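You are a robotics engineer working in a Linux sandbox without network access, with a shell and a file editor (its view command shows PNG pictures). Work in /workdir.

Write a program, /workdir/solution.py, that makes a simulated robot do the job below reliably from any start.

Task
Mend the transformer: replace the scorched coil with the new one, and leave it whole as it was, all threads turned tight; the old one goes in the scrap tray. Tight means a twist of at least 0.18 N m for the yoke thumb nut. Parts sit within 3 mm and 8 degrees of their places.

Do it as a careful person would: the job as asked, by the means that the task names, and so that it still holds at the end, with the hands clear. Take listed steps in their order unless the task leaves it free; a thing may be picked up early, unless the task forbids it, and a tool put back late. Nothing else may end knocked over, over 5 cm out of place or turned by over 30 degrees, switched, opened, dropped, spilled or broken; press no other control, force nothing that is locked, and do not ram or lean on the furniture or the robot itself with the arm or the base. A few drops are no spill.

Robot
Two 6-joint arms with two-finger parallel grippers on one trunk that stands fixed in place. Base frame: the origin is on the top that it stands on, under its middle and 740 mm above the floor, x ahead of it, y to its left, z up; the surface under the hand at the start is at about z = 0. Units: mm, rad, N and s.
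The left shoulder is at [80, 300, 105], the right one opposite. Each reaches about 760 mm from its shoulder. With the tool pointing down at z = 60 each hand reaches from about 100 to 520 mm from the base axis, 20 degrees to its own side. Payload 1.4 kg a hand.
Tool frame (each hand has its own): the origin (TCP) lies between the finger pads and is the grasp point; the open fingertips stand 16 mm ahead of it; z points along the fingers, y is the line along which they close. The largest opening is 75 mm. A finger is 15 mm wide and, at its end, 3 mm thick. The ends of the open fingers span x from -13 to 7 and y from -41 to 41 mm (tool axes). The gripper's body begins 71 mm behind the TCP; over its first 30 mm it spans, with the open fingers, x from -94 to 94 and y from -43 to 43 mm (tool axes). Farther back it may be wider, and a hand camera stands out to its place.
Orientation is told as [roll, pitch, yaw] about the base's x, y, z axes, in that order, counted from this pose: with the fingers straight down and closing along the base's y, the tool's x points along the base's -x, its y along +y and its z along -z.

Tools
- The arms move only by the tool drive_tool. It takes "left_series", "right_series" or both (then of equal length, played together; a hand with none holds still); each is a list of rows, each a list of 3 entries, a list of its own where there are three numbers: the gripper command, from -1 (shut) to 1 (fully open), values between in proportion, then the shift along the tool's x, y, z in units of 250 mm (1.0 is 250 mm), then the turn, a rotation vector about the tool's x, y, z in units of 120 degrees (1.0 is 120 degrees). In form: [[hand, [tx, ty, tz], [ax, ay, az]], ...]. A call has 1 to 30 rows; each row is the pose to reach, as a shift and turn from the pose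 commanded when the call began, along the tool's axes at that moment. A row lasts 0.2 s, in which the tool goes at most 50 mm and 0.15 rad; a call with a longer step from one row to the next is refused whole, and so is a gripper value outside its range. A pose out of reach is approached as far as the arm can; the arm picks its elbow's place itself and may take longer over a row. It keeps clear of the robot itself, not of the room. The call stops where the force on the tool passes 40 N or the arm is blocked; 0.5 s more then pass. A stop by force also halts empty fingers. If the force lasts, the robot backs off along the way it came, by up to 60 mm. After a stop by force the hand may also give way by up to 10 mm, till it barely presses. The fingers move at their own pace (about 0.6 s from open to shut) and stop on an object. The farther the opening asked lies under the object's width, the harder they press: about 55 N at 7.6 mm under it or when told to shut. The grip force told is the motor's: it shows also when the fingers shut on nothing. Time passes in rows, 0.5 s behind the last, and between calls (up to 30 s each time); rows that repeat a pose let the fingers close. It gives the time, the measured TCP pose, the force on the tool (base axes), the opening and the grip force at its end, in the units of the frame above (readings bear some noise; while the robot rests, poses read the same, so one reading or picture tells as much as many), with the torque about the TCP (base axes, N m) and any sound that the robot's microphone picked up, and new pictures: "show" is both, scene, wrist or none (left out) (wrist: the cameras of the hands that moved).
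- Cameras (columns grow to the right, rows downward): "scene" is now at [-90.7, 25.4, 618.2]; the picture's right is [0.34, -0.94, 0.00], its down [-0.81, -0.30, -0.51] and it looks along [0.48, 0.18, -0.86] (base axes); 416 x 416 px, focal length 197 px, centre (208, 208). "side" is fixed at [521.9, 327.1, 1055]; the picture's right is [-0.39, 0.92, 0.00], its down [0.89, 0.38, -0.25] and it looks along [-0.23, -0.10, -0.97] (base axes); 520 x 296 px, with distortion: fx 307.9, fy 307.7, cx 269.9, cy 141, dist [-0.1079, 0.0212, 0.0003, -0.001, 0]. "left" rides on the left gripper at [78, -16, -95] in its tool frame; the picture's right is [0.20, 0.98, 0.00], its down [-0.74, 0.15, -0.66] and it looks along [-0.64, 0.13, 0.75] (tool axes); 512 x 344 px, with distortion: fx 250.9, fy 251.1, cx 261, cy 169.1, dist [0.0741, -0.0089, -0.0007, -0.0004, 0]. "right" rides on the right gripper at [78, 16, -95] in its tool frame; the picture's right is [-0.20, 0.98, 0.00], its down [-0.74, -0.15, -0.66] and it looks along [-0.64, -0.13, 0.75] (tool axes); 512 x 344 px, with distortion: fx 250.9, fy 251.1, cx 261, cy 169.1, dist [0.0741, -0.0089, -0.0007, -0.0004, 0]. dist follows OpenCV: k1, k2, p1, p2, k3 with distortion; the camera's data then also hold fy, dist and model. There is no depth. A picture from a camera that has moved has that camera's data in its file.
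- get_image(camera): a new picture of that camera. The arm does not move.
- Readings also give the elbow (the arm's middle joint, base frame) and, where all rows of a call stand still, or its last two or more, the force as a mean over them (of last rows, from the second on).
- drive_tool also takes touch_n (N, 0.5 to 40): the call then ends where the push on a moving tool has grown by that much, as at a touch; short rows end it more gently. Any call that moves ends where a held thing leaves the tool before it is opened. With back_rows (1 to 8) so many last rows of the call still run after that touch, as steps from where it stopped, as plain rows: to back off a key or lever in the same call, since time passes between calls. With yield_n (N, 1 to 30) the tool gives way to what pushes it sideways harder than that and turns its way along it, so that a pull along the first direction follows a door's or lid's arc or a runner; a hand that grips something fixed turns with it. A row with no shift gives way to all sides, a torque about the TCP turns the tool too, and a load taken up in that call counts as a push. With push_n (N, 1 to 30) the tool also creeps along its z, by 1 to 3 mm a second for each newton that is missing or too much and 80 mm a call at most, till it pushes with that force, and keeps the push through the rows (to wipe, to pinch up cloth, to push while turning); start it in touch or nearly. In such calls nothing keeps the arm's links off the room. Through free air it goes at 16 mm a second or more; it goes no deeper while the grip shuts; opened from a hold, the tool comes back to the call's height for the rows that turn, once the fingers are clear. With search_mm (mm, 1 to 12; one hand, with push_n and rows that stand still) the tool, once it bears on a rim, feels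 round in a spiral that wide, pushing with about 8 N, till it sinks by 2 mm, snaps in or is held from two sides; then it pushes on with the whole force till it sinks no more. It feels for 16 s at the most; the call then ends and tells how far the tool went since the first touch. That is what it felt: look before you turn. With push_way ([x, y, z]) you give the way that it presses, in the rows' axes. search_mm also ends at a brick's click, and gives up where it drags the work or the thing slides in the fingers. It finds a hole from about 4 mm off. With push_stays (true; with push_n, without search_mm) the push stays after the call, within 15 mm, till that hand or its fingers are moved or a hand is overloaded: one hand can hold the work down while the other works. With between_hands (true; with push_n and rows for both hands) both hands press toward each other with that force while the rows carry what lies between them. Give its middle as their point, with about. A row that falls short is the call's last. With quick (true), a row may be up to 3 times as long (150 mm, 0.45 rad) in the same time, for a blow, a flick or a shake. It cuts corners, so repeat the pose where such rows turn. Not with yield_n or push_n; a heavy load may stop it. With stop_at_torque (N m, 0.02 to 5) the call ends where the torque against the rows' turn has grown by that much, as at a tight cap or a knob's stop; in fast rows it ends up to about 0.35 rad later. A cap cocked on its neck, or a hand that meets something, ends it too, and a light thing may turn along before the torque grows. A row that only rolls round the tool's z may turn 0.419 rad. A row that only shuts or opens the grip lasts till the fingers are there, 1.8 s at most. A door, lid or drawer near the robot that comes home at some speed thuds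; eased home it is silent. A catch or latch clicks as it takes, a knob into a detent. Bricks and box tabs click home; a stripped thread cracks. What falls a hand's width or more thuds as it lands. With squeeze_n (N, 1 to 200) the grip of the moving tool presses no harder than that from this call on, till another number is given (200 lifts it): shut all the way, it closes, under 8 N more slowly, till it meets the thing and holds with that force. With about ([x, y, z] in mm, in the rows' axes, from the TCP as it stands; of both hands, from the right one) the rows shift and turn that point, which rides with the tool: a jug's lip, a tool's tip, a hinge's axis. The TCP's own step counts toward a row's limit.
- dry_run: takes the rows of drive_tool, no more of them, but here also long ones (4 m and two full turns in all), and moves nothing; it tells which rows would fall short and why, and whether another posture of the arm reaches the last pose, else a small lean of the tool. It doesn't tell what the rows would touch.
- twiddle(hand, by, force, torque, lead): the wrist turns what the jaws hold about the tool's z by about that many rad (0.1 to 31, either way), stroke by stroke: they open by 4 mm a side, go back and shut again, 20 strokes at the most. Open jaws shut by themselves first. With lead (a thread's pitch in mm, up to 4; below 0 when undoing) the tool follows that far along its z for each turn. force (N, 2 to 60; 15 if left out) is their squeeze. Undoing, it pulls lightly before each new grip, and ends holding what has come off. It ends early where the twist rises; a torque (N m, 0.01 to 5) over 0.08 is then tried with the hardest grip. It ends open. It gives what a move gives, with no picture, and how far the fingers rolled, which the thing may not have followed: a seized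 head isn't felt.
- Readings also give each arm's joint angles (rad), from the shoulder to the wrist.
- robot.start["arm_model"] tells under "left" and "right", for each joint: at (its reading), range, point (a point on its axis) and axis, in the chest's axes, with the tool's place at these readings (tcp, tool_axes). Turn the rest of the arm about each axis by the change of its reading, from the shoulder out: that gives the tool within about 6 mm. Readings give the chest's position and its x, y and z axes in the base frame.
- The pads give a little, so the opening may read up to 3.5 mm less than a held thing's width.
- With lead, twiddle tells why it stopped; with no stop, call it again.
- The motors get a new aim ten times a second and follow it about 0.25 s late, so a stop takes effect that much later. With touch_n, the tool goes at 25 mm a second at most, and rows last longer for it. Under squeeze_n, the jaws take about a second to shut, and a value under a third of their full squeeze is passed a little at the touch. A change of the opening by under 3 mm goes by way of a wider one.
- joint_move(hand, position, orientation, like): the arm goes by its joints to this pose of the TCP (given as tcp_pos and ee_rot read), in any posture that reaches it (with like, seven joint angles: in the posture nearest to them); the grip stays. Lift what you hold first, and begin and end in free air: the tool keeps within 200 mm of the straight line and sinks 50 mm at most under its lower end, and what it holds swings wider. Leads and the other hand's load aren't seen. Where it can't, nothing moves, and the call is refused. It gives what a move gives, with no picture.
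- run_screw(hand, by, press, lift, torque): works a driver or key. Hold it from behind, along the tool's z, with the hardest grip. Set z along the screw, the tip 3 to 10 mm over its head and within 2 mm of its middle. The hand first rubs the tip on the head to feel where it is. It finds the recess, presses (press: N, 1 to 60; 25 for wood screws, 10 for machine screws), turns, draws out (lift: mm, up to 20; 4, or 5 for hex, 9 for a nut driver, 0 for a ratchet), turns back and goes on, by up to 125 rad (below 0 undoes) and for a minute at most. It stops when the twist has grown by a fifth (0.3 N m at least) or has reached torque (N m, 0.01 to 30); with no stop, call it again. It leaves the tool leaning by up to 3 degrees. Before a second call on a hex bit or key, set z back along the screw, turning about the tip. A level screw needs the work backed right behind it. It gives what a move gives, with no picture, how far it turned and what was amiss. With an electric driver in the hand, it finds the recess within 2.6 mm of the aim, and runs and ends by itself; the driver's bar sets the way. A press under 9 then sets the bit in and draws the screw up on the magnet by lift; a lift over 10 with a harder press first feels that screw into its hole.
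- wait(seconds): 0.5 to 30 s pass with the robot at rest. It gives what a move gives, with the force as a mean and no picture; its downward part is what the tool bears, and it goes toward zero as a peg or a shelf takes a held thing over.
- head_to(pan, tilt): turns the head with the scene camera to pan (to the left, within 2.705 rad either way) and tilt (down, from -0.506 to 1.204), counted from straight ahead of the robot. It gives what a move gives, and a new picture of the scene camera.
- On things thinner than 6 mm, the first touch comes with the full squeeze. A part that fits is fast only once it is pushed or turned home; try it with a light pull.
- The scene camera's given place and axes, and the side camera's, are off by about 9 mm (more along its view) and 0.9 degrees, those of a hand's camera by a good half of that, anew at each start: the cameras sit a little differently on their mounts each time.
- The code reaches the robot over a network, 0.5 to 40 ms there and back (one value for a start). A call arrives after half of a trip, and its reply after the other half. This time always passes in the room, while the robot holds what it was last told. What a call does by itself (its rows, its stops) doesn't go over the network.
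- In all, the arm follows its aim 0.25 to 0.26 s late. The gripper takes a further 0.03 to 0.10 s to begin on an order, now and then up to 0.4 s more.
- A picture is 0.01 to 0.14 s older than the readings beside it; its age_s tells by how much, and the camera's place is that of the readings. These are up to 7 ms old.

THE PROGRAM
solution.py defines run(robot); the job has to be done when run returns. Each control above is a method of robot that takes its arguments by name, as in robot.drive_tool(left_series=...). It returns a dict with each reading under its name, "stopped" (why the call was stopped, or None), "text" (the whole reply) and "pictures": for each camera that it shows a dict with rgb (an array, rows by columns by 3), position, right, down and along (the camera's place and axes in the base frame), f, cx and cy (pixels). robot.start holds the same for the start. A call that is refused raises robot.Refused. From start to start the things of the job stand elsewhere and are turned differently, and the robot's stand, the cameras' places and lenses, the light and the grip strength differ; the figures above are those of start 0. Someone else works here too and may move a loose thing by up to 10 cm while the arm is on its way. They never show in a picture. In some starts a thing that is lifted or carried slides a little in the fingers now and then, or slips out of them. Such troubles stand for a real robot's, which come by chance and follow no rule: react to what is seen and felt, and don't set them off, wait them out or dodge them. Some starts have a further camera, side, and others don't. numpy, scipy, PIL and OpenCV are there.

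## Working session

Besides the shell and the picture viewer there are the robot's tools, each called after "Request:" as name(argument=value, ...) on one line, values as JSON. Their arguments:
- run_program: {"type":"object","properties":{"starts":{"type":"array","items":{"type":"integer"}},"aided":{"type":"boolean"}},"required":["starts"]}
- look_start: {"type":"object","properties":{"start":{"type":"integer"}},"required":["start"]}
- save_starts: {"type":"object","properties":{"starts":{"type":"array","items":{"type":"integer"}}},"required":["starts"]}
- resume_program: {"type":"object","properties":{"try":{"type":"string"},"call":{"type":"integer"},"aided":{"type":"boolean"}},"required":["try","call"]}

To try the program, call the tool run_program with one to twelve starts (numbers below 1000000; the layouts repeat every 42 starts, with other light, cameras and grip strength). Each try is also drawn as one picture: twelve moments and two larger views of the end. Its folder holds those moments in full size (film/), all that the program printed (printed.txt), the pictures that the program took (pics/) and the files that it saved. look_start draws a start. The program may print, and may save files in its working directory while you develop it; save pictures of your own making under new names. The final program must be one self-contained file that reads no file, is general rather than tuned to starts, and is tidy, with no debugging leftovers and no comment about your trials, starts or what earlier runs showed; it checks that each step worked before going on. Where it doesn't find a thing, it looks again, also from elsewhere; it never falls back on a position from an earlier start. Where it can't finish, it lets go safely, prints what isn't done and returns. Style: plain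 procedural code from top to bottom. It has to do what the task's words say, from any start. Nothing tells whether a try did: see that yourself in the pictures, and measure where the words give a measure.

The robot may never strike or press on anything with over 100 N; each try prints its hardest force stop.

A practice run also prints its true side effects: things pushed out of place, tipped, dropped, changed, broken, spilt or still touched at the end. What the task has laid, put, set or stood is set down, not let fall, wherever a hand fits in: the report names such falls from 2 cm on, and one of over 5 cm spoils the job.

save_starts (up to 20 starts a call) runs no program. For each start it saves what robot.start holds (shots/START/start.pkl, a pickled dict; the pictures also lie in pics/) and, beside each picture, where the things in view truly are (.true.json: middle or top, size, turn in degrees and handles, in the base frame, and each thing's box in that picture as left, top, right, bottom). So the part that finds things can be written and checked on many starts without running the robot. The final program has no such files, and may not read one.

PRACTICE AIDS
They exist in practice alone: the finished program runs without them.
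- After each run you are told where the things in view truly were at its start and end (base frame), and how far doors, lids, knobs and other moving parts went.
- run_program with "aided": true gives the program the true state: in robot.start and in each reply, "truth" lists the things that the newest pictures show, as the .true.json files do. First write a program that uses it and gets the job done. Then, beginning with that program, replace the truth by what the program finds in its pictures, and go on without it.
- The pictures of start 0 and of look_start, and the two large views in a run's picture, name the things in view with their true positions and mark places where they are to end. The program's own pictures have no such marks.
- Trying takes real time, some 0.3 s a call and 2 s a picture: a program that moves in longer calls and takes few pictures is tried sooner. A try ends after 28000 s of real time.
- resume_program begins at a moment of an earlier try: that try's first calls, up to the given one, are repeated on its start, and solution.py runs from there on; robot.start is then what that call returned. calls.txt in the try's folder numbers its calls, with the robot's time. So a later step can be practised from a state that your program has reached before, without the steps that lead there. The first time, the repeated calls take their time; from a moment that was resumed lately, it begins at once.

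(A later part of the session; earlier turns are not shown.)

```bash
cd /workdir && cat src/d_*.py src/e_*.py
```

```text
# ---------------------------------------------------------------- pictures

def project(view, points):
    """Pixels of points given in the camera's axes."""
    depth = np.maximum(points[..., 2], 1.0)
    x, y = points[..., 0] / depth, points[..., 1] / depth
    k1, k2, p1, p2, k3 = view["dist"]
    r = np.minimum(x * x + y * y, 2.5)
    gain = 1 + r * (k1 + r * (k2 + r * k3))
    return np.stack([view["cx"] + view["f"] * (x * gain + 2 * p1 * x * y + p2 * (r + 2 * x * x)),
                     view["cy"] + view["fy"] * (y * gain + 2 * p2 * x * y + p1 * (r + 2 * y * y))], -1)


def sight(view, pixel):
    """The line of sight through a pixel, in the camera's axes."""
    lens = np.array([[view["f"], 0, view["cx"]], [0, view["fy"], view["cy"]], [0, 0, 1]])
    return np.r_[cv2.undistortPoints(np.array([[pixel]], float), lens, view["dist"])[0, 0], 1]


def within(view, pixels, rim=0):
    height, width = view["rgb"].shape[:2]
    return np.all((pixels >= rim) & (pixels <= np.array([width, height]) - 1 - rim), axis=-1)


def read(image, pixels):
    pixels = pixels.astype(np.float32)
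    return cv2.remap(image, pixels[..., 0], pixels[..., 1], cv2.INTER_LINEAR, borderMode=cv2.BORDER_REPLICATE)


def tones(rgb):
    """Each pixel's brightness, redness and blueness, as logarithms relative to the green bench."""
    log = np.log(cv2.GaussianBlur(rgb, (0, 0), 0.7) + 8)
    tone = np.stack([log.mean(2), log[..., 0] - log[..., 1], log[..., 2] - log[..., 1]], -1)
    bench = np.array([4.85, -0.29, -0.15])
    for spread in (2.0, 1.3, 1.0):
        near = np.all(np.abs(tone - bench) < np.array([0.4, 0.08, 0.06]) * spread, -1) & (tone[..., 1] < -0.14)
        if near.sum() > 1500:
            bench = np.median(tone[near], 0)
    return (tone - bench).astype(np.float32)


def camera_pose(picture):
    axes = np.array([picture[k] for k in ("right", "down", "along")]).T
    return pose(picture["position"], Rotation.from_matrix(axes).as_matrix())


def make_view(picture):
    """A picture with its lens, its camera's pose and, for each paint, how well each pixel matches it."""
    rgb = picture["rgb"].astype(np.float32)
    tone = tones(rgb)
    likely = np.empty((OTHER + 1,) + rgb.shape[:2], np.float32)
    for paint, (middle, spread) in enumerate(PAINT_TONES):
        off = (((tone - np.float32(middle)) / np.float32(spread)) ** 2).sum(-1)
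        likely[paint] = (1 + off / 8) ** -5.5 / np.prod(spread)
    likely /= likely.sum(0)
    return {"rgb": rgb, "paint": likely, "camera": camera_pose(picture),
            "f": picture["f"], "fy": picture.get("fy", picture["f"]), "cx": picture["cx"], "cy": picture["cy"],
            "dist": np.array(picture.get("dist", np.zeros(5)), float)}


# ---------------------------------------------------------------- fitting a shape's outline to a picture

def cast(body, seen, rays):
    """How far along each ray (camera's axes) a shape at the pose `seen` is hit, and which of its solids."""
    normals = (body["planes"][:, :3] @ seen[:3, :3].T).astype(np.float32)
    height = (body["planes"][:, 3] - normals @ seen[:3, 3]).astype(np.float32)
    slope = normals @ rays.T.astype(np.float32)
    slope[np.abs(slope) < 1e-6] = 1e-6
    reach = -height[:, None] / slope
    enter = np.maximum.reduceat(np.where(slope < 0, reach, 0), body["first"])
    leave = np.minimum.reduceat(np.where(slope > 0, reach, np.inf), body["first"])
    enter[enter >= leave] = np.inf
    return enter.min(0), enter.argmin(0)


def outline(view, body, seen, others):
    """The shape's visible outline: points, a way outward from each, and the paints inside and outside."""
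    points, along, one, other = (body["edges"][:, k:k + 3] for k in (0, 3, 6, 9))
    look = points - inv(seen)[:3, 3]
    ahead = carry(seen, points)
    keep = ((one * look).sum(1) * (other * look).sum(1) < 0) & (ahead[:, 2] > 20)
    keep &= within(view, project(view, ahead), 4) & (norm(ahead[:, :2], axis=1) < 1.5 * ahead[:, 2])
    points, ahead, owner = points[keep], ahead[keep], body["owner"][keep]
    outward = np.cross(along[keep], look[keep])
    outward *= (np.sign((outward * (one + other)[keep]).sum(1)) / norm(outward, axis=1))[:, None]
    outward *= ahead[:, 2:] / view["f"]
    rays = np.vstack([carry(seen, points + outward * k) for k in (-2.0, -0.3, 0.8, 2.0)])
    depth, hit = cast(body, seen, rays)
    paint = np.where(np.isfinite(depth), body["paints"][hit], BENCH)
    for other_body, other_seen in others:
        other_depth, other_hit = cast(other_body, other_seen, rays)
        nearer = other_depth < depth
        paint[nearer], depth[nearer], hit[nearer] = other_body["paints"][other_hit[nearer]], other_depth[nearer], -1
    paint, hit, depth = paint.reshape(4, -1), hit.reshape(4, -1), depth.reshape(4, -1)
    keep = (hit[1] == owner) & np.isfinite(depth[1]) & (depth[2] > 0.98)
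    keep &= (paint[0] == paint[1]) & (paint[2] == paint[3]) & (paint[1] != paint[2])
    keep &= (paint[1] != OTHER) & (paint[2] != OTHER)
    return points[keep], outward[keep], paint[1][keep], paint[2][keep]


def contrast(maps, inner, outer, at_inner, at_outer):
    """From -1 to 1: how well the pixels on the two sides of outline points have the paints expected."""
    height, width = maps.shape[1:]

    def lead(pixels):
        x = np.clip(np.rint(pixels[..., 0]).astype(int), 0, width - 1)
        y = np.clip(np.rint(pixels[..., 1]).astype(int), 0, height - 1)
        return maps[inner, y, x] - maps[outer, y, x]
    return (lead(at_inner) - lead(at_outer)) / 2


def rough_fit(view, body, seen, others, spread, levels=(6.0, 4.0, 2.5, 1.5), tries=500):
    """Search poses round `seen`; the columns of `spread` are its likely errors (twists in the shape's axes)."""
    guess, middle, width = seen, np.zeros(spread.shape[1]), np.eye(spread.shape[1])
    for blur in levels:
        maps = np.array([cv2.GaussianBlur(m, (0, 0), blur * 0.7) for m in view["paint"]])
        points, outward, inner, outer = outline(view, body, seen, others)
        if len(points) < 12:
            break
        pick = RANDOM.permutation(len(points))[:220]
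        points, outward, inner, outer = points[pick], outward[pick], inner[pick], outer[pick]
        sides = np.vstack([points - outward * (1 + blur / 2), points + outward * (1 + blur / 2)])
        for _ in range(3):
            draws = middle + RANDOM.normal(size=(tries, len(middle))) @ width.T
            moves = draws @ spread.T
            turned = sides @ Rotation.from_rotvec(moves[:, 3:]).as_matrix().transpose(0, 2, 1)
            pixels = project(view, carry(guess, turned + moves[:, None, :3]))
            match = contrast(maps, inner, outer, pixels[:, :len(points)], pixels[:, len(points):]).mean(1)
            best = draws[np.argsort(0.002 * (draws ** 2).sum(1) - match)[:tries // 16]]
            middle = best.mean(0)
            width = np.linalg.cholesky(np.cov(best.T) * 1.4 + width @ width.T * 0.08)
        seen = guess @ twist(spread @ middle)
    return seen


def measure_edges(view, body, seen, others, reach):
    """For each outline point: the offset of the picture's edge (px), its weight, and its change with a twist."""
    points, outward, inner, outer = outline(view, body, seen, others)
    if len(points) < 8:
        return np.zeros(0), np.zeros(0), np.zeros((0, 6))
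    pixels = project(view, carry(seen, points))
    slope = np.stack([project(view, carry(seen, points + 0.01 * e)) - pixels for e in np.eye(3)], 1) / 0.01
    along = np.einsum("nk,nkp->np", np.cross(outward, points - inv(seen)[:3, 3]), slope)
    normal = along[:, ::-1] * (1, -1) / norm(along, axis=1)[:, None]
    normal *= np.sign((np.einsum("nk,nkp->np", outward, slope) * normal).sum(1))[:, None]
    steps = np.arange(-reach - 1.5, reach + 1.6, 0.5)
    line = pixels[:, None] + normal[:, None] * steps[None, :, None]
    beside = normal[:, None, ::-1] * (1, -1)
    colours = sum(read(view["rgb"], line + beside * k) for k in (-1, 0, 1)) / 3
    steep = norm(colours[:, 4:] - colours[:, :-4], axis=2)
    line, steps = line[:, 3:-3], steps[3:-3]
    before, here, after = steep[:, :-2], steep[:, 1:-1], steep[:, 2:]
    fits = contrast(view["paint"], inner[:, None], outer[:, None], line - 2.5 * normal[:, None],
                    line + 2.5 * normal[:, None])
    merit = np.where((here >= before) & (here > after), here / (here + 25) * np.clip(fits + 0.15, 0, 0.8), 0)
    rows, best = np.arange(len(points)), (merit * np.exp(-(steps / reach) ** 2)).argmax(1)
    before, here, after = before[rows, best], here[rows, best], after[rows, best]
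    offset = steps[best] + 0.25 * np.clip((before - after) / np.minimum(before - 2 * here + after, -1e-3), -1, 1)
    shift = np.einsum("nkp,np->nk", slope, normal)
    return offset, merit[rows, best] / 0.6, np.c_[shift, np.cross(points, shift)]


def measure_dots(view, body, seen, others, reach):
    """The same for the dark dots on a shape's top, which are sought along its x. Their offsets count in 6 px."""
    offset, merit, change = [], [], []
    window = np.mgrid[-2 * reach - 4:2 * reach + 4.1:0.25, -5:5.1:0.25, 0:1][..., 0].transpose(1, 2, 0)
    for dot in body["dots"]:
        ahead, pixels = carry(seen, dot), project(view, carry(seen, dot + window))
        hidden = any(cast(*other, ahead[None])[0] < 0.99 for other in others + [(body, seen)])
        if hidden or not within(view, pixels).all():
            continue
        patch = cv2.GaussianBlur(np.log(read(view["rgb"], pixels).mean(2) + 8), (0, 0), 4)
        xx, yy, xy = (cv2.Sobel(patch, -1, *order)[16:-16, 14:-14] for order in ((2, 0), (0, 2), (1, 1)))
        darkness = 4 * np.sqrt(np.maximum(xx * yy - xy ** 2, 0)) * (xx > 0)
        pixel = project(view, ahead)
        slope = np.array([project(view, carry(seen, dot + 0.01 * e)) - pixel for e in np.eye(3)]).T / 0.06
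        offset += list((pixels[16:-16, 14:-14].reshape(-1, 2)[darkness.argmax()] - pixel) / 6)
        merit += [250 * (darkness.max() > 0.04)] * 2
        change += list(np.c_[slope, np.cross(dot, slope)])
    return np.array(offset), np.array(merit), np.reshape(change, (-1, 6))


def fine_fit(view, body, seen, others, spread, guess=None, reaches=(5, 4, 3, 2, 2)):
    """Refine a pose on the picture's edges. Gives it, the share of the outline found, and its information."""
    guess = seen if guess is None else guess
    amount = np.linalg.pinv(spread) @ twist_of(inv(guess) @ seen)
    for reach in reaches:
        edges = measure_edges(view, body, seen, others, reach)
        if not len(edges[0]):
            return seen, 0.0, np.zeros((6, 6))
        offset, merit, change = map(np.concatenate, zip(edges, measure_dots(view, body, seen, others, reach)))
        step, slope = np.zeros(len(amount)), change @ spread
        for _ in range(4):
            miss = offset - slope @ step
            weight = 0.6 * merit / (1 + (miss / (0.3 * reach)) ** 2) ** 2
            step = np.linalg.solve(slope.T * weight @ slope + np.eye(len(step)), slope.T * weight @ offset - amount)
        amount = amount + step
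        seen = guess @ twist(spread @ amount)
    found = np.mean(np.minimum(merit * 3, 1) * (np.abs(miss) < 1.0))
    return seen, found, change.T * weight @ change


def match(view, body, seen, others):
    """From 0 to 1: how well the picture has the shape's paints where they would show, and the bench round them."""
    ahead = carry(seen, body["edges"][::5, :3])
    ways = ahead[:, :2] / np.maximum(ahead[:, 2:], 20)
    steps = np.linspace(-0.12, 1.12, 26)
    rays = np.stack(np.meshgrid(steps, steps), -1).reshape(-1, 2) * np.ptp(ways, axis=0) + ways.min(0)
    rays = np.c_[rays, np.ones(len(rays))]
    depth, hit = cast(body, seen, rays)
    paint, pixels = np.where(np.isfinite(depth), body["paints"][hit], BENCH), project(view, rays)
    shown = within(view, pixels) & (norm(rays, axis=1) < 1.8)
    for other_body, other_seen in others:
        shown &= cast(other_body, other_seen, rays)[0] >= depth
    if shown[paint != BENCH].sum() < 0.45 * (paint != BENCH).sum():
        return 0.0
    shown &= (paint != OTHER) & (paint != HOLE)
    paint, (x, y) = paint[shown], np.rint(pixels[shown]).astype(int).T
    counts, likely = np.bincount(paint, minlength=1), np.bincount(paint, view["paint"][paint, y, x], minlength=1)
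    weights = np.minimum(counts, 40) / max(1, np.minimum(counts, 40).sum())
    return np.exp(weights @ np.log(likely / np.maximum(counts, 1) + 0.03)) if len(paint) > 40 else 0.0


# ---------------------------------------------------------------- the arms

JOINTS = [0, 1, 3, 4, 5, 6]
TRAIL = np.array([4, 6, 8, 5, 3, 6]) / 1000  # how far friction makes each joint trail its command, rad
SAFE_HEIGHT = 138.0
WRIST = np.array([-44.0, 0.0, -135.0])
# The outermost points of the open hand, in tool axes: fingertips, fingers, their bases and the camera.
HAND = np.array([(x, side * y, z) for side in (-1, 1) for x, y, z in (
    (7, 42, 16), (-13, 42, 16), (-35, 52, -20), (8, 62, -50), (-45, 62, -50), (-92, 62, -50), (-92, 20, -60),
    (55, 20, -100), (100, 20, -100))], float)


def make_arm(robot, name):
    """An arm's model and state. "pose" is where the tool truly is, "aim" its command as the robot reckons."""
    start = robot.start
    model, chest = start["arm_model"][name], np.array(start["chest position"])
    axes = np.array(model["axis"])[JOINTS]
    arm = {"robot": robot, "name": name, "range": np.array(model["range"])[JOINTS],
           "at": np.array(model["at"])[JOINTS], "points": np.array(model["point"])[JOINTS] + chest,
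           "axes": axes / norm(axes, axis=1)[:, None],
           "tool": pose(model["tcp"] + chest, Rotation.from_matrix(np.array(model["tool_axes"]).T).as_matrix()),
           "offset": np.zeros(6), "sag": np.zeros(6), "grip": 1.0, "load": None, "views": [],
           "landmark": None, "anchor": None, "doubt": np.diag(np.square([0.01, 0.015, 0.015, 0.03, 0.03, 0.04])),
           "crowding": np.zeros(CELLS.shape[:3], np.float32)}
    take_reading(arm, start)
    arm["aim"] = arm["read"]
    arm["mount"] = inv(arm["read"]) @ camera_pose(start["pictures"][name])
    arm["base"] = arm["points"][0] * (1, 1, 0)
    return arm


def forward(arm, joints):
    """The tool's pose at these joint angles, and how it moves with each of them."""
    m, points, axes = np.eye(4), [], []
    for point, axis, angle in zip(arm["points"], arm["axes"], joints - arm["at"]):
        points.append(carry(m, point))
        axes.append(m[:3, :3] @ axis)
        spin = turn(axis * angle)
        m = m @ pose(point - spin @ point, spin)
    m = m @ arm["tool"]
    return m, np.c_[np.cross(axes, m[:3, 3] - points), axes].T


def solve(arm, target, joints):
    """The joint angles near `joints` that come closest to this pose, and by how much they miss it."""
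    for _ in range(20):
        m, slope = forward(arm, joints)
        miss = np.r_[target[:3, 3] - m[:3, 3], 200 * cv2.Rodrigues(target[:3, :3] @ m[:3, :3].T)[0][:, 0]]
        if norm(miss) < 0.02:
            break
        slope[3:] *= 200
        step = np.linalg.solve(slope.T @ slope + 10 * np.eye(6), slope.T @ miss)
        joints = joints + step * min(1, 0.5 / np.abs(step).max())
    return joints, norm(miss)


def azimuth(arm, place):
    way = place[:3, 3] - arm["base"]
    return np.arctan2(way[1], way[0])


def radius(arm, place):
    return norm(place[:2, 3] - arm["base"][:2])


def posture(arm, target):
    """The joint readings, elbow up, at which the tool truly has this pose, and their room to the joints' ends."""
    way = azimuth(arm, target)
    roll = wrap(yaw_of(target[:3, :3] @ DOWN_AXES) - way) * -np.sign(arm["axes"][5] @ arm["tool"][:3, 2])
    joints, miss = solve(arm, target, np.array([way * arm["axes"][0, 2], 0.3, 1.3, 1.3, 1.57, roll]))
    joints = joints - arm["offset"]
    room = min(np.min(joints - arm["range"][:, 0]), np.min(arm["range"][:, 1] - joints), 2.6 - joints[2])
    return joints, room if miss < 0.1 else -1.0


def in_reach(arm, *targets):
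    return all(posture(arm, target)[1] > 0.03 for target in targets)


def take_reading(arm, reply):
    name = arm["name"]
    axes = Rotation.from_euler("xyz", reply[name + "_ee_rot"]).as_matrix() @ DOWN_AXES
    arm["read"] = pose(reply[name + "_tcp_pos"], axes)
    arm["joints"] = solve(arm, arm["read"], np.array(reply[name + "_joint angles"])[JOINTS])[0]
    arm["pose"] = forward(arm, arm["joints"] + arm["offset"])[0]
    arm["force"], arm["torque"] = np.array(reply[name + "_contact_force"]), np.array(reply[name + "_torque"])
    arm["gap"], arm["stopped"] = reply[name + "_finger_gap"], reply.get("stopped")
    if "commanded pose is now" in reply["text"]:
        arm["aim"] = arm["read"]


def drive(arm, aims, gap=None, show="none", **options):
    """Play a row for each of these commanded poses."""
    if gap is not None:
        arm["grip"] = gap / 37.5 - 1
    steps = [twist_of(inv(arm["aim"]) @ aim) for aim in aims]
    rows = [[arm["grip"], (step[:3] / 250).tolist(), (step[3:] / (2 * np.pi / 3)).tolist()] for step in steps]
    reply = arm["robot"].drive_tool(**{arm["name"] + "_series": rows}, show=show, **options)
    arm["aim"] = aims[-1]
    take_reading(arm, reply)
    if arm["load"] and arm["gap"] < arm["load"]["thing"]["width"] - 10:
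        load, arm["load"] = arm["load"], None
        load["thing"].update(place=arm["pose"] @ load["in_hand"], missing=True, fallen=True)
        arm["sag"] = load["sag"]
        raise Setback(f"the {load['thing']['name']} slipped out of the fingers")
    return reply


def set_gap(arm, gap):
    drive(arm, [arm["aim"]], min(gap, 75))


def lead(arm, postures):
    """Commands for a run of joint readings, each joint led by as much as it is going to trail."""
    last, way, aims = arm["joints"], np.zeros(6), []
    for joints in postures:
        way = np.clip(way + (joints - last) / 0.003, -1, 1)
        command = np.clip(joints + arm["sag"] + TRAIL * way, arm["range"][:, 0] + 0.003, arm["range"][:, 1] - 0.003)
        aims.append(forward(arm, command)[0])
        last = joints
    return aims


def between(one, other, share):
    return one @ twist(twist_of(inv(one) @ other) * share)


def row_count(one, other, step, spin):
    way = twist_of(inv(one) @ other)
    return max(1, int(np.ceil(max(norm(way[:3]) / step, norm(way[3:]) / spin))))


def follow(arm, postures, rest=1, free=True):
    """Run through these joint readings. In free air, learn from where the arm ends how much it sags."""
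    aims, last = [], arm["aim"]
    for aim in lead(arm, postures):
        count = row_count(last, aim, 48, 0.145)
        aims += [between(last, aim, (k + 1) / count) for k in range(count)]
        last = aim
    aims += [last] * rest
    for first in range(0, len(aims), 30):
        drive(arm, aims[first:first + 30])
        if arm["stopped"]:
            raise Setback(f"the {arm['name']} arm was stopped: {arm['stopped']}")
    if free and norm(arm["force"]) > 15 and norm((forward(arm, postures[-1])[0] - arm["read"])[:3, 3]) > 10:
        raise Setback(f"the {arm['name']} arm has met something")
    if free:
        arm["sag"] = np.clip(arm["sag"] + 0.4 * np.clip(postures[-1] - arm["joints"], -0.03, 0.03), -0.05, 0.05)


def gripping(height, yaw, tilt=0.0):
    """The tool's pose on an upright thing, its pads upright too; `tilt` points the fingers forward."""
    return pose(UP * (height + 2 * tilt), turn(UP * yaw) @ DOWN_AXES @ turn((0, -tilt, 0)))


def leaned(arm, place, lean):
    """The same pose with the fingers leaning away from the arm's base."""
    return pose(place[:3, 3], turn(heading(azimuth(arm, place) - np.pi / 2) * lean) @ place[:3, :3])


def eased(arm, place):
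    """The same pose, leaned as little as it takes to bring it into reach."""
    for lean in np.arange(0, 0.9, 0.015):
        if posture(arm, leaned(arm, place, lean))[1] > 0.015:
            return leaned(arm, place, lean)
    return place


def move(arm, target, step=10.0, free=True):
    """Go straight to a true pose."""
    count = max(2, row_count(arm["pose"], target, step, 0.1))
    follow(arm, [posture(arm, eased(arm, between(arm["pose"], target, (k + 1) / count)))[0] for k in range(count)],
           free=free)


def touch_down(arm, target, press=5.0, farthest=20.0):
    """Lower the hand till something bears it, with about `press` N; `target` is where that is expected."""
    depth = press
    move(arm, lifted(target, -depth), 5, free=False)
    while arm["pose"][2, 3] - target[2, 3] + depth < press - 1 and depth < farthest:
        depth += 3
        move(arm, lifted(target, -depth), 5, free=False)


def relax(arm):
    """Command the pose that the arm has, so that it presses on nothing."""
    follow(arm, [arm["joints"]], rest=0, free=False)


# ---------------------------------------------------------------- keeping clear of the room

CELL, LEVEL = 10.0, 30.0
CELLS = np.mgrid[0:300:LEVEL, -300:900:CELL, -900:900:CELL].transpose(1, 2, 3, 0)[..., [1, 2, 0]]


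def update_map(arm, things):
    """How crowded the space is with unknown things, from 0 to 1. What the camera has seen the bench through is
    free, and so is all above it."""
    free = (norm(CELLS[..., :2] - arm["base"][:2], axis=-1) < 150) & (CELLS[..., 2] > 60)
    for view in arm["views"]:
        ahead = carry(inv(view["camera"]), CELLS)
        pixels = project(view, ahead)
        shown = within(view, pixels) & (norm(ahead[..., :2], axis=-1) < 1.5 * ahead[..., 2])
        bench = cv2.erode(cv2.blur(view["paint"][BENCH], (3, 3)), np.ones((3, 3))) > 0.6
        free[shown] |= bench[tuple(np.rint(pixels[shown]).astype(int).T[::-1])]
    free = np.logical_or.accumulate(free)
    for body, place in surroundings(things):
        over = np.all(np.abs(carry(inv(place), CELLS[0])[..., :2]) < body["size"][:2] + 8, axis=-1)
        free[:, over] = True
    arm["crowding"] = np.array([0.7 * cv2.GaussianBlur(level, (0, 0), 1.5) + 0.3 * cv2.GaussianBlur(level, (0, 0), 4.5)
                                for level in np.float32(~free)])


def crowding(arm, points):
    cells = ((points - CELLS[0, 0, 0] + (CELL / 2, CELL / 2, -10)) / (CELL, CELL, LEVEL)).astype(int)[:, [2, 0, 1]]
    return arm["crowding"][tuple(np.clip(cells, 0, np.array(CELLS.shape[:3]) - 1).T)].sum()


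def hand_points(arm, hand):
    """The outermost points of the hand and of the wrist's housing, with the tool at this pose."""
    wrist = pose(carry(hand, WRIST))
    outward = heading(azimuth(arm, wrist))
    return np.vstack([carry(hand, HAND), wrist[:3, 3] + outward * 60, wrist[:3, 3] + outward * 95])


def underside(arm, hand):
    """The height of the lowest point of the hand and its load."""
    load, low = arm["load"], carry(hand, HAND)[:, 2].min()
    return min(low, lowest(load["thing"]["body"], hand @ load["in_hand"])) if load else low


def aloft(arm, place, farthest=np.inf):
    """A pose above `place` that is clear of the things on the bench, leaned and drawn in as far as that takes."""
    for lean in np.arange(0, 0.9, 0.05):
        drawn_in = max(0, radius(arm, place) - farthest, 400 * (lean - 0.4))
        above = leaned(arm, pose(-heading(azimuth(arm, place)) * drawn_in) @ place, lean)
        above = lifted(above, max(0, SAFE_HEIGHT - underside(arm, above)))
        if in_reach(arm, above):
            break
    return above


def route(arm, stations):
    """Joint readings that lead through these poses."""
    postures, joints, place = [], arm["joints"], arm["pose"]
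    for station in stations:
        goal = posture(arm, station)[0]
        count = max(row_count(place, station, 35, 0.13), int(np.abs(goal - joints).max() / 0.13) + 1)
        postures += [joints + (goal - joints) * (k + 1) / count for k in range(count)]
        joints, place = goal, station
    return postures


def travel(arm, target):
    """Go up, round the arm's base as far drawn in as the room asks, and down to a true pose."""
    def cost(postures):
        hands = [forward(arm, joints + arm["offset"])[0] for joints in postures]
        return 0.02 * len(hands) + np.sum([crowding(arm, hand_points(arm, hand)) ** 2 for hand in hands])

    up, down = [aloft(arm, arm["pose"])], [aloft(arm, target), target]
    detours = [[]] + [[aloft(arm, arm["pose"], farthest), aloft(arm, target, farthest)] for farthest in (300, 220, 140)]
    follow(arm, min((route(arm, up + detour + down) for detour in detours), key=cost), rest=2)
```

```bash
cd /workdir && cat src/f_*.py src/g_*.py
```

```text
# ---------------------------------------------------------------- finding things with a hand's camera

HAND_DOUBT = np.array([3, 3, 3, 0.012, 0.012, 0.012])  # how far a hand may be from where it is believed to be
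PLANE = np.mgrid[-300:900:5, -900:900:5, 0:1].transpose(1, 2, 3, 0)[:, :, 0].astype(float)


def place_camera(arm, view):
    """Note where the camera was for this picture, by what is now known of the arm, and what it held before it."""
    view["hand"] = forward(arm, view["joints"] + arm["offset"])[0]
    view["camera"] = view["hand"] @ arm["mount"]
    view["fingers"] = [(fingers(round(view["gap"]), 1.5), inv(arm["mount"]))]
    return view


def look(arm):
    view = make_view(drive(arm, [arm["aim"]], show="wrist")["pictures"][arm["name"]])
    view.update(joints=arm["joints"], gap=arm["gap"])
    return place_camera(arm, view)


def in_the_way(view, others):
    back = inv(view["camera"])
    return view["fingers"] + [(body, back @ place) for body, place in others]


def locate(view, body, guess, own, hand, others):
    """Fit a shape near `guess`, given the likely errors of its own pose and of the hand's."""
    spread = np.c_[np.diag(own), adjoint(inv(guess) @ view["hand"] @ pose((-20, 0, -50))) * hand]
    spread = np.linalg.cholesky(spread @ spread.T + 1e-10 * np.eye(6))
    guess, others = inv(view["camera"]) @ guess, in_the_way(view, others)
    seen, found, information = fine_fit(view, body, rough_fit(view, body, guess, others, spread), others, spread, guess)
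    return view["camera"] @ seen, found, information


def patches(view, thing):
    """The places over the bench where the picture has most of a thing's paints."""
    ahead = carry(inv(view["camera"]), PLANE + UP * thing["mark"][2])
    pixels = project(view, ahead)
    shown = within(view, pixels) & (norm(ahead[..., :2], axis=-1) < 1.5 * ahead[..., 2])
    share = cv2.GaussianBlur(read(view["paint"][thing["paints"]].sum(0), pixels) * shown, (0, 0), thing["spot"] / 5)
    peaks = (share == cv2.dilate(share, np.ones((7, 7)))) & (share > 0.04)
    return PLANE[peaks][np.argsort(-share[peaks])[:8]]


def floors(things, view, thing, patch):
    """Where a thing may lie that shows at this patch: on the bench or, after a fall, on top of the transformer."""
    camera, core = view["camera"][:3, 3], things["transformer"]
    places = [patch + (camera - patch - UP * thing["mark"][2]) * height / (camera[2] - thing["mark"][2])
              for height in ((COIL_SEAT, LEG_TOP, STRAP_TOP) if thing["fallen"] else ())]
    return [patch] + [place for place in places if np.all(np.abs(carry(inv(core["place"]), place)[:2]) < (100, 35))]


def spot(things, view, thing, doubt):
    """Search a whole picture for a thing. Gives how sure that is, and the fit."""
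    body, others = body_of(things, thing), surroundings(things, thing)
    back, hiding = inv(view["camera"]), in_the_way(view, others)
    twins = [place_of(things, twin) for twin in things.values() if twin is not thing
             and twin["solids"] is thing["solids"] and not twin["missing"]]
    places = [place for patch in patches(view, thing) for place in floors(things, view, thing, patch)]
    own = np.r_[[thing["spot"] / 3 + 3] * 2, (5, 0.15, 0.15) if thing["fallen"] else (0, 0, 0), 0.15]
    best = (0.0, None, None)
    for roll in thing["rests"] if thing["fallen"] else [0]:
        rest = lying(thing, roll) if roll else pose(np.multiply(thing["mark"], (-1, -1, 0)))
        yaws = np.arange(0, 2 * np.pi / (1 if 0 < roll < 3 else thing["turns"]) - 0.01, np.pi / 9)
        guesses = sorted((flat(*place, yaw) @ rest for place in places for yaw in yaws),
                         key=lambda guess: -match(view, body, back @ guess, hiding))
        for guess in guesses[:3] + [guess @ flat(0, 0, 0, np.pi) for guess in guesses[:1] if thing["turns"] == 1]:
            place, found, information = locate(view, body, guess, own, HAND_DOUBT * doubt, others)
            sure = found * match(view, body, back @ place, hiding)
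            log('   spot', thing['name'], round(roll, 1), show(place), round(found, 2), round(sure, 2))
            plausible = lowest(body, place) > -6 * doubt and (thing["fallen"] or lean_of(place) < 0.15)
            if sure > best[0] and plausible and all(apart(place, twin) > 18 for twin in twins):
                best = (sure, place, information)
    return best


def calibrate_camera(arm, views):
    """Find how the camera sits on its mount, from the outline of the open fingers."""
    guess, spread = inv(arm["mount"]), adjoint(arm["mount"]) * (3, 3, 6, 0.005, 0.005, 0.005)
    fits = []
    for view in views:
        body = fingers(round(view["gap"], 1))
        fits.append(fine_fit(view, body, rough_fit(view, body, guess, [], spread), [], spread, guess))
    best = sorted(fits, key=lambda fit: -fit[1])[:3]
    log('fingers', np.array([f[1] for f in fits]), six(twist_of(best[0][0] @ arm['mount'])))
    if best[1][1] > 0.5:
        arm["mount"] = inv(guess @ twist(np.median([twist_of(inv(guess) @ fit[0]) for fit in best], axis=0)))


def learn_offsets(arm, view, place, information):
    """Refine the joints' reading errors from where the arm's landmark is seen: one step of a Kalman filter.
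    Its state is those errors and the landmark's x, y and yaw. Gives the landmark's corrected place."""
    if arm["anchor"] is None:
        arm["anchor"] = flat(place[0, 3], place[1, 3], 0, yaw_of(place))
        arm["doubt"] = block_diag(arm["doubt"][:6, :6], np.diag(np.square([50, 50, 0.3])))
    anchor, tcp, from_hand = arm["anchor"], view["hand"][:3, 3], inv(view["hand"]) @ place
    error = anchor @ inv(place)
    miss = np.r_[carry(error, tcp) - tcp, turn_of(error[:3, :3])]
    slope = np.c_[forward(arm, view["joints"] + arm["offset"])[1], -np.eye(6)[:, :2],
                  -np.r_[np.cross(UP, tcp - anchor[:3, 3]), UP]]
    lever = adjoint(pose(-tcp) @ place)
    noise = np.diag(np.square([0.8] * 3 + [0.006] * 3)) + 4 * lever @ inv(information + 1e-3 * np.eye(6)) @ lever.T
    doubt = arm["doubt"] + np.diag(np.square([0.0005] * 6 + [0.1, 0.1, 0.001]))
    weight = inv(slope @ doubt @ slope.T + noise)
    if miss @ weight @ miss > 60:
        arm["anchor"] = None
        return place
    step = doubt @ slope.T @ weight @ miss
    arm["doubt"] = doubt - doubt @ slope.T @ weight @ slope @ doubt
    arm["offset"] = arm["offset"] + step[:6]
    arm["anchor"] = flat(anchor[0, 3] + step[6], anchor[1, 3] + step[7], 0, yaw_of(anchor) + step[8])
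    arm["pose"] = forward(arm, arm["joints"] + arm["offset"])[0]
    return place_camera(arm, view)["hand"] @ from_hand


def follow_load(things, arm, view):
    """Correct by a picture how the hand's load sits in the fingers, in which it may slide and swivel."""
    load, others = arm["load"], in_the_way(view, surroundings(things))
    body, first, last = load["thing"]["body"], inv(arm["mount"]) @ load["seized"], inv(arm["mount"]) @ load["in_hand"]
    spread = adjoint(inv(load["seized"])) * (1.2, 0.7, 4, 0.012, 0.05, 0.012)
    seen, found, _ = fine_fit(view, body, rough_fit(view, body, last, others, spread), others, spread, first)
    log('  load', round(found, 2), 'slid', six(twist_of(arm['mount'] @ seen @ inv(load["seized"]))))
    if found > 0.45:
        load["in_hand"] = arm["mount"] @ seen


def watch(things, arm, thing, doubt=1.0):
    """Take a picture, and correct by it the place of this thing and how the hand's load sits in the fingers."""
    view, load = look(arm), arm["load"]
    thing = things["transformer"] if mounted(thing) else thing
    body, others = body_of(things, thing), surroundings(things, thing)
    held = [(load["thing"]["body"], arm["pose"] @ load["in_hand"])] if load else []
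    swivel = 0.5 / body["size"][0]
    own = np.r_[1, 1, (1, swivel, swivel) if thing["fallen"] else (0, 0, 0), swivel] * doubt ** 2
    place, found, information = locate(view, body, thing["place"], own, HAND_DOUBT * doubt, others + held)
    log('  watch', thing['name'], round(found, 2), show(place), arm['offset'] * 1000)
    shown = [(body, place)]
    if found < 0.52:
        overlay(view, shown, 'lost')
        thing["missing"] = True
        raise Setback(f"the {thing['name']} isn't where it was")
    thing["place"] = place
    if load:
        follow_load(things, arm, view)
        shown.append((load['thing']['body'], arm["pose"] @ load["in_hand"]))
        log('     on thing', six(twist_of(inv(place) @ arm["pose"] @ load["in_hand"])))
    overlay(view, shown, 'watch')
    if thing["name"] == arm["landmark"] and not thing["fallen"] and not (load and load["thing"]["name"] == "yoke"):
        place = learn_offsets(arm, view, place, information)
    thing["place"] = place if thing["name"] == "transformer" else settled(thing, place)
    return view


def seen_on_seat(things, view, part, rise):
    """Where a part shows on the transformer, counted from its seat; None if it isn't seated at about this rise."""
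    seat = things["transformer"]["place"] @ part["seat"]
    place, found, _ = locate(view, part["body"], lifted(seat, rise), (1.5, 1.5, 2.5, 0.02, 0.02, 0.03),
                             np.zeros(6), surroundings(things, part))
    on = inv(seat) @ place
    log('  on seat', part['name'], round(found, 2), six(twist_of(on)))
    seated = found > 0.5 and norm(on[:2, 3]) < 3 and abs(on[2, 3] - rise) < 3 and lean_of(on) < 0.07
    return on if seated else None


def note_seated(things, arm, part, doubt):
    """Look whether a loose part is on its leg or its studs, and note it there if so."""
    rise = part.get("thread", 0.0)
    on = seen_on_seat(things, watch(things, arm, things["transformer"], doubt), part, rise)
    if on is not None:
        play = flat(on[0, 3], on[1, 3], 0, yaw_of(on)) if part["turns"] == 4 else np.eye(4)
        part.update(place=None, rise=rise, play=play, missing=False, fallen=False)
    return on is not None


def lookout(arm, way, yaw):
    """A pose close to the arm's base from which the camera overlooks the bench."""
    return aloft(arm, leaned(arm, pose(arm["base"] + heading(way) * 140) @ gripping(165, yaw), 0.15))


def withdraw(arm):
    travel(arm, lookout(arm, 0, 0))


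def sweep(arm):
    """Draw the hand in, and take pictures of the bench all round the arm."""
    inward, grip = -np.sign(arm["base"][1]), arm["grip"]
    if not arm["views"]:
        set_gap(arm, 10)
    travel(arm, lookout(arm, azimuth(arm, arm["pose"]), yaw_of(arm["pose"][:3, :3] @ DOWN_AXES)))
    arm["grip"], views = grip, []
    for way, yaw in ((0.3, -1.2), (0.3, -0.45), (0.3, 0.3), (0.9, 0.9), (1.3, 1.6)):
        travel(arm, lookout(arm, way * inward, yaw * inward))
        views.append(look(arm))
    if not arm["views"]:
        calibrate_camera(arm, views)
    arm["views"] += views
    return views


def pick_out(things, arm, thing, views):
    """Look for a thing in these pictures of the arm, and note its place. Tells whether it was found."""
    doubt = 2 if arm["landmark"] else 4
    sightings = [(*spot(things, place_camera(arm, view), thing, doubt), view) for view in views]
    sure, place, information, view = max(sightings, key=lambda sighting: sighting[0])
    log('pick out', thing['name'], arm['name'], np.array([s[0] for s in sightings]), place is not None and show(place))
    if place is not None: overlay(view, [(body_of(things, thing), place)], 'spot_' + thing['name'][:4].strip())
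    if sure < 0.25:
        return False
    if arm["landmark"] in (None, thing["name"]) and not thing["fallen"]:
        arm.update(landmark=thing["name"], anchor=None)
        place = learn_offsets(arm, view, place, information)
    thing.update(place=settled(thing, place), missing=False)
    return True


def refresh(things, arm):
    for view in arm["views"]:
        place_camera(arm, view)
    update_map(arm, things)


def look_round(things, arm, thing):
    """Look for a thing from round about where it last was."""
    way = azimuth(arm, thing["place"])
    for back, yaw in ((30, 0), (130, 0), (60, 1.2), (60, -1.2)):
        reach = np.clip(radius(arm, thing["place"]) - back, 140, 330)
        travel(arm, aloft(arm, pose(arm["base"] + heading(way) * reach) @ gripping(165, way + yaw)))
        if pick_out(things, arm, thing, [look(arm)]):
            return True
    return False


def search(things, arms, thing):
    """Look for a thing all over the bench, with one arm after the other."""
    for arm in arms:
        found = pick_out(things, arm, thing, sweep(arm))
        refresh(things, arm)
        withdraw(arm)
        if found:
            return
    raise Setback(f"the {thing['name']} is nowhere to be seen")


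def survey(things, arms):
    """Find the things, put the arm that is nearer to the transformer first, and learn its reading errors."""
    core = things["transformer"]
    search(things, arms, core)
    arms.sort(key=lambda arm: radius(arm, core["place"]))
    arm = arms[0]
    if arm["landmark"] is None:
        search(things, [arm], core)
    for along, yaw in ((0, 0), (70, 1.2), (-70, -1.2)):
        over = core["place"] @ pose((along, 0, 0))
        yaw += azimuth(arm, over)
        travel(arm, aloft(arm, flat(*(over[:2, 3] - 25 * heading(yaw)[:2])) @ gripping(165, yaw)))
        if along == 0 and not pick_out(things, arm, core, [look(arm)]):
            raise Setback("the transformer isn't where it was")
        arm["views"].append(watch(things, arm, core, 2.5))
    for name in ("tray", "new coil"):
        if not pick_out(things, arm, things[name], arm["views"]):
            withdraw(arm)
            search(things, arms[::-1], things[name])
    refresh(things, arm)


# ---------------------------------------------------------------- choosing grips and places

def opening(part):
    return min(75, part["width"] + 22)


def scraping(room, hand, gap):
    """How close the fingers and the rest of the hand come to the bench and the things on it."""
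    cost = 0.0
    for points, margin in ((fingers(gap)["edges"][::6, :3], 3.5), (HAND[HAND[:, 2] < -40], 8.0)):
        points = carry(hand, points)
        cost += np.clip(1 - np.minimum(clearance(room, points), points[:, 2]) / margin, 0, 3).sum() * margin / 4
    return cost


def awkwardness(arm, room, part, hand, rise):
    """How cramped and how far out of reach a pose of the hand is, together with the one `rise` above it."""
    return sum(crowding(arm, hand_points(arm, place)) + scraping(room, place, opening(part))
               + 100 * max(0, 0.045 - posture(arm, place)[1]) for place in (hand, lifted(hand, rise)))


def goals(things, arm, part, where):
    """The poses in which a part may end on the transformer or in the tray."""
    if where == "transformer":
        return turnings(things[where]["place"] @ lifted(part["seat"], part.get("thread", 0)), part["turns"])
    tray = things[where]["place"]
    return turnings(pose(UP * TRAY_FLOOR - heading(azimuth(arm, tray)) * 10) @ tray, 12)


def best_goal(things, arm, part, where, grasp):
    """The handiest of those poses with this grasp, and its cost. All else being equal, the part isn't turned."""
    room, rise = surroundings(things, part), part["entry"] + 6 if where == "transformer" else 10
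    return min(((awkwardness(arm, room, part, goal @ grasp, rise) + 0.3 * (k > 0), goal)
                for k, goal in enumerate(goals(things, arm, part, where))), key=lambda choice: choice[0])


def askew(arm, hand):
    return abs(wrap(yaw_of(hand[:3, :3] @ DOWN_AXES) - azimuth(arm, hand)))


def plan_grasp(things, arm, part, where):
    """The tool's pose on a part that suits both its present place and the one it is to go to."""
    place, room, choices = place_of(things, part), surroundings(things, part), []
    for tilt in np.arange(-0.3, 0.85 if where == "bench" and not mounted(part) else 0.45, 0.1):
        later = 0 if where == "bench" else best_goal(things, arm, part, where, gripping(part["grip"], 0, tilt))[0]
        for grasp in [turned @ gripping(part["grip"], 0, tilt) for turned in turnings(np.eye(4), part["turns"])]:
            now = awkwardness(arm, room, part, place @ grasp, part["entry"] + 6 if mounted(part) else 25)
            choices.append((now + later + 4 * abs(tilt) + 0.15 * askew(arm, place @ grasp), grasp))
    cost, grasp = min(choices, key=lambda choice: choice[0])
    log('grasp', part['name'], where, round(cost, 2), 'yaw', round(yaw_of(grasp[:3, :3] @ DOWN_AXES), 2), 'tilt', round(np.arccos(-grasp[2, 2]), 2))
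    return grasp


def plan_righting(things, arm, part):
    """For a part that has toppled: a grasp, and the roll nearest to upright at which it can then be set down."""
    place, room, choices = part["place"], surroundings(things, part), []
    roll = np.arctan2(place[2, 1], place[2, 2])
    long = part["body"]["size"][0] > 35
    for side in np.arange(0, 2 * np.pi - 0.01, np.pi / 2 if long else 0.1):
        for yaw in (0, np.pi) if long else (-np.pi / 2, np.pi / 2):
            grasp = rolled(part, side) @ gripping(part["grip"] + 6 * long, yaw)
            slant = np.arccos(np.clip(-(place @ grasp)[2, 2], -1, 1))
            if slant > 0.9:
                continue
            now = awkwardness(arm, room, part, place @ grasp, 25) + slant + 0.15 * askew(arm, place @ grasp)
            for left in np.linspace(0, roll, 25):
                hand = lying(part, left) @ grasp
                if hand[2, 2] < -0.5 and scraping([], hand, part["width"] + 4) < 0.3:
                    choices.append((now + 6 * max(0, abs(left) - 0.2), grasp, left))
                    break
    if not choices:
        raise Setback(f"the {part['name']} lies so that it can't be gripped")
    cost, grasp, left = min(choices, key=lambda choice: choice[0])
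    log('righting', part['name'], round(cost, 2), 'roll', round(roll, 2), '->', round(left, 2), 'hand', show(place @ grasp @ pose(axes=DOWN_AXES)))
    return grasp, left


def free_place(things, arm, user):
    """A free place on the bench for the arm's load, from which the arm `user` can take it again."""
    load, room = arm["load"], surroundings(things)
    part, rest = load["thing"], lying(load["thing"], load["roll"])
    half_x, half_y = part["body"]["size"][:2] + 12
    foot = np.array([(x, y, 5) for x in np.linspace(-half_x, half_x, 2 + int(half_x / 15)) for y in (-half_y, half_y)])
    grasp, choices = rest @ load["grasp"], []
    for reach in range(170, 400, 20):
        for way in np.arange(-1.7, 1.7, 0.08):
            middle = pose(user["base"] + heading(way) * reach)
            later = crowding(user, hand_points(user, middle @ gripping(part["grip"], way))) if user is not arm else 0
            for yaw in (-1.6, -1.1, -0.55, 0, 0.55, 1.1, 1.6):
                place = middle @ flat(0, 0, 0, azimuth(arm, middle) + yaw - yaw_of(grasp[:3, :3] @ DOWN_AXES))
                hand, feet = hand_points(arm, place @ grasp), carry(place, foot)
                cost = (crowding(arm, hand) + 2 * crowding(user, feet) + later + 0.15 * abs(yaw)
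                        + np.sum(np.clip(1 - clearance(room, np.vstack([hand, feet])) / 45, 0, 2) ** 2)
                        + apart(place, things["transformer"]["place"]) / 1500
                        + max(0, radius(arm, place) - 300) / 200 + max(0, reach - 300) / 200)
                choices.append((cost, place))
    choices.sort(key=lambda choice: choice[0])
    for cost, place in choices[:600]:
        if in_reach(arm, place @ grasp, lifted(place @ grasp, 25)) and not behind_trunk(user, place):
            log('free place', part['name'], round(cost, 2), show(place))
            return place @ rest
    raise Setback(f"there is no free place for the {part['name']}")


def behind_trunk(arm, place):
    """Whether the arm would come close to the robot's trunk in reaching for this place."""
    return min(norm(point) for point in np.linspace(arm["base"][:2], place[:2, 3], 30)) < 105


def plan_strokes(things, arm, nut):
    """The least tilt of the hand that gives long strokes on a nut, and the yaws between which they run."""
    place = things["transformer"]["place"] @ lifted(nut["seat"], THREAD + nut["entry"] + 3)
    best = (0.0, 0.0, 0.0)
    for tilt in np.arange(0, 0.56, 0.08):
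        low = None
        for yaw in azimuth(arm, place) - yaw_of(place) + np.linspace(-1.85, 1.85, 21):
            if in_reach(arm, place @ gripping(nut["grip"], yaw, tilt)):
                low = yaw if low is None else low
                best = max(best, (tilt, low, yaw), key=lambda strokes: round(strokes[2] - strokes[1], 2))
            else:
                low = None
        if best[2] - best[1] > 2.5:
            break
    log('strokes', np.array(best), 'radius', round(radius(arm, place)))
    if best[2] - best[1] < 0.7:
        raise Setback(f"the {nut['name']} is out of reach")
    return best
```

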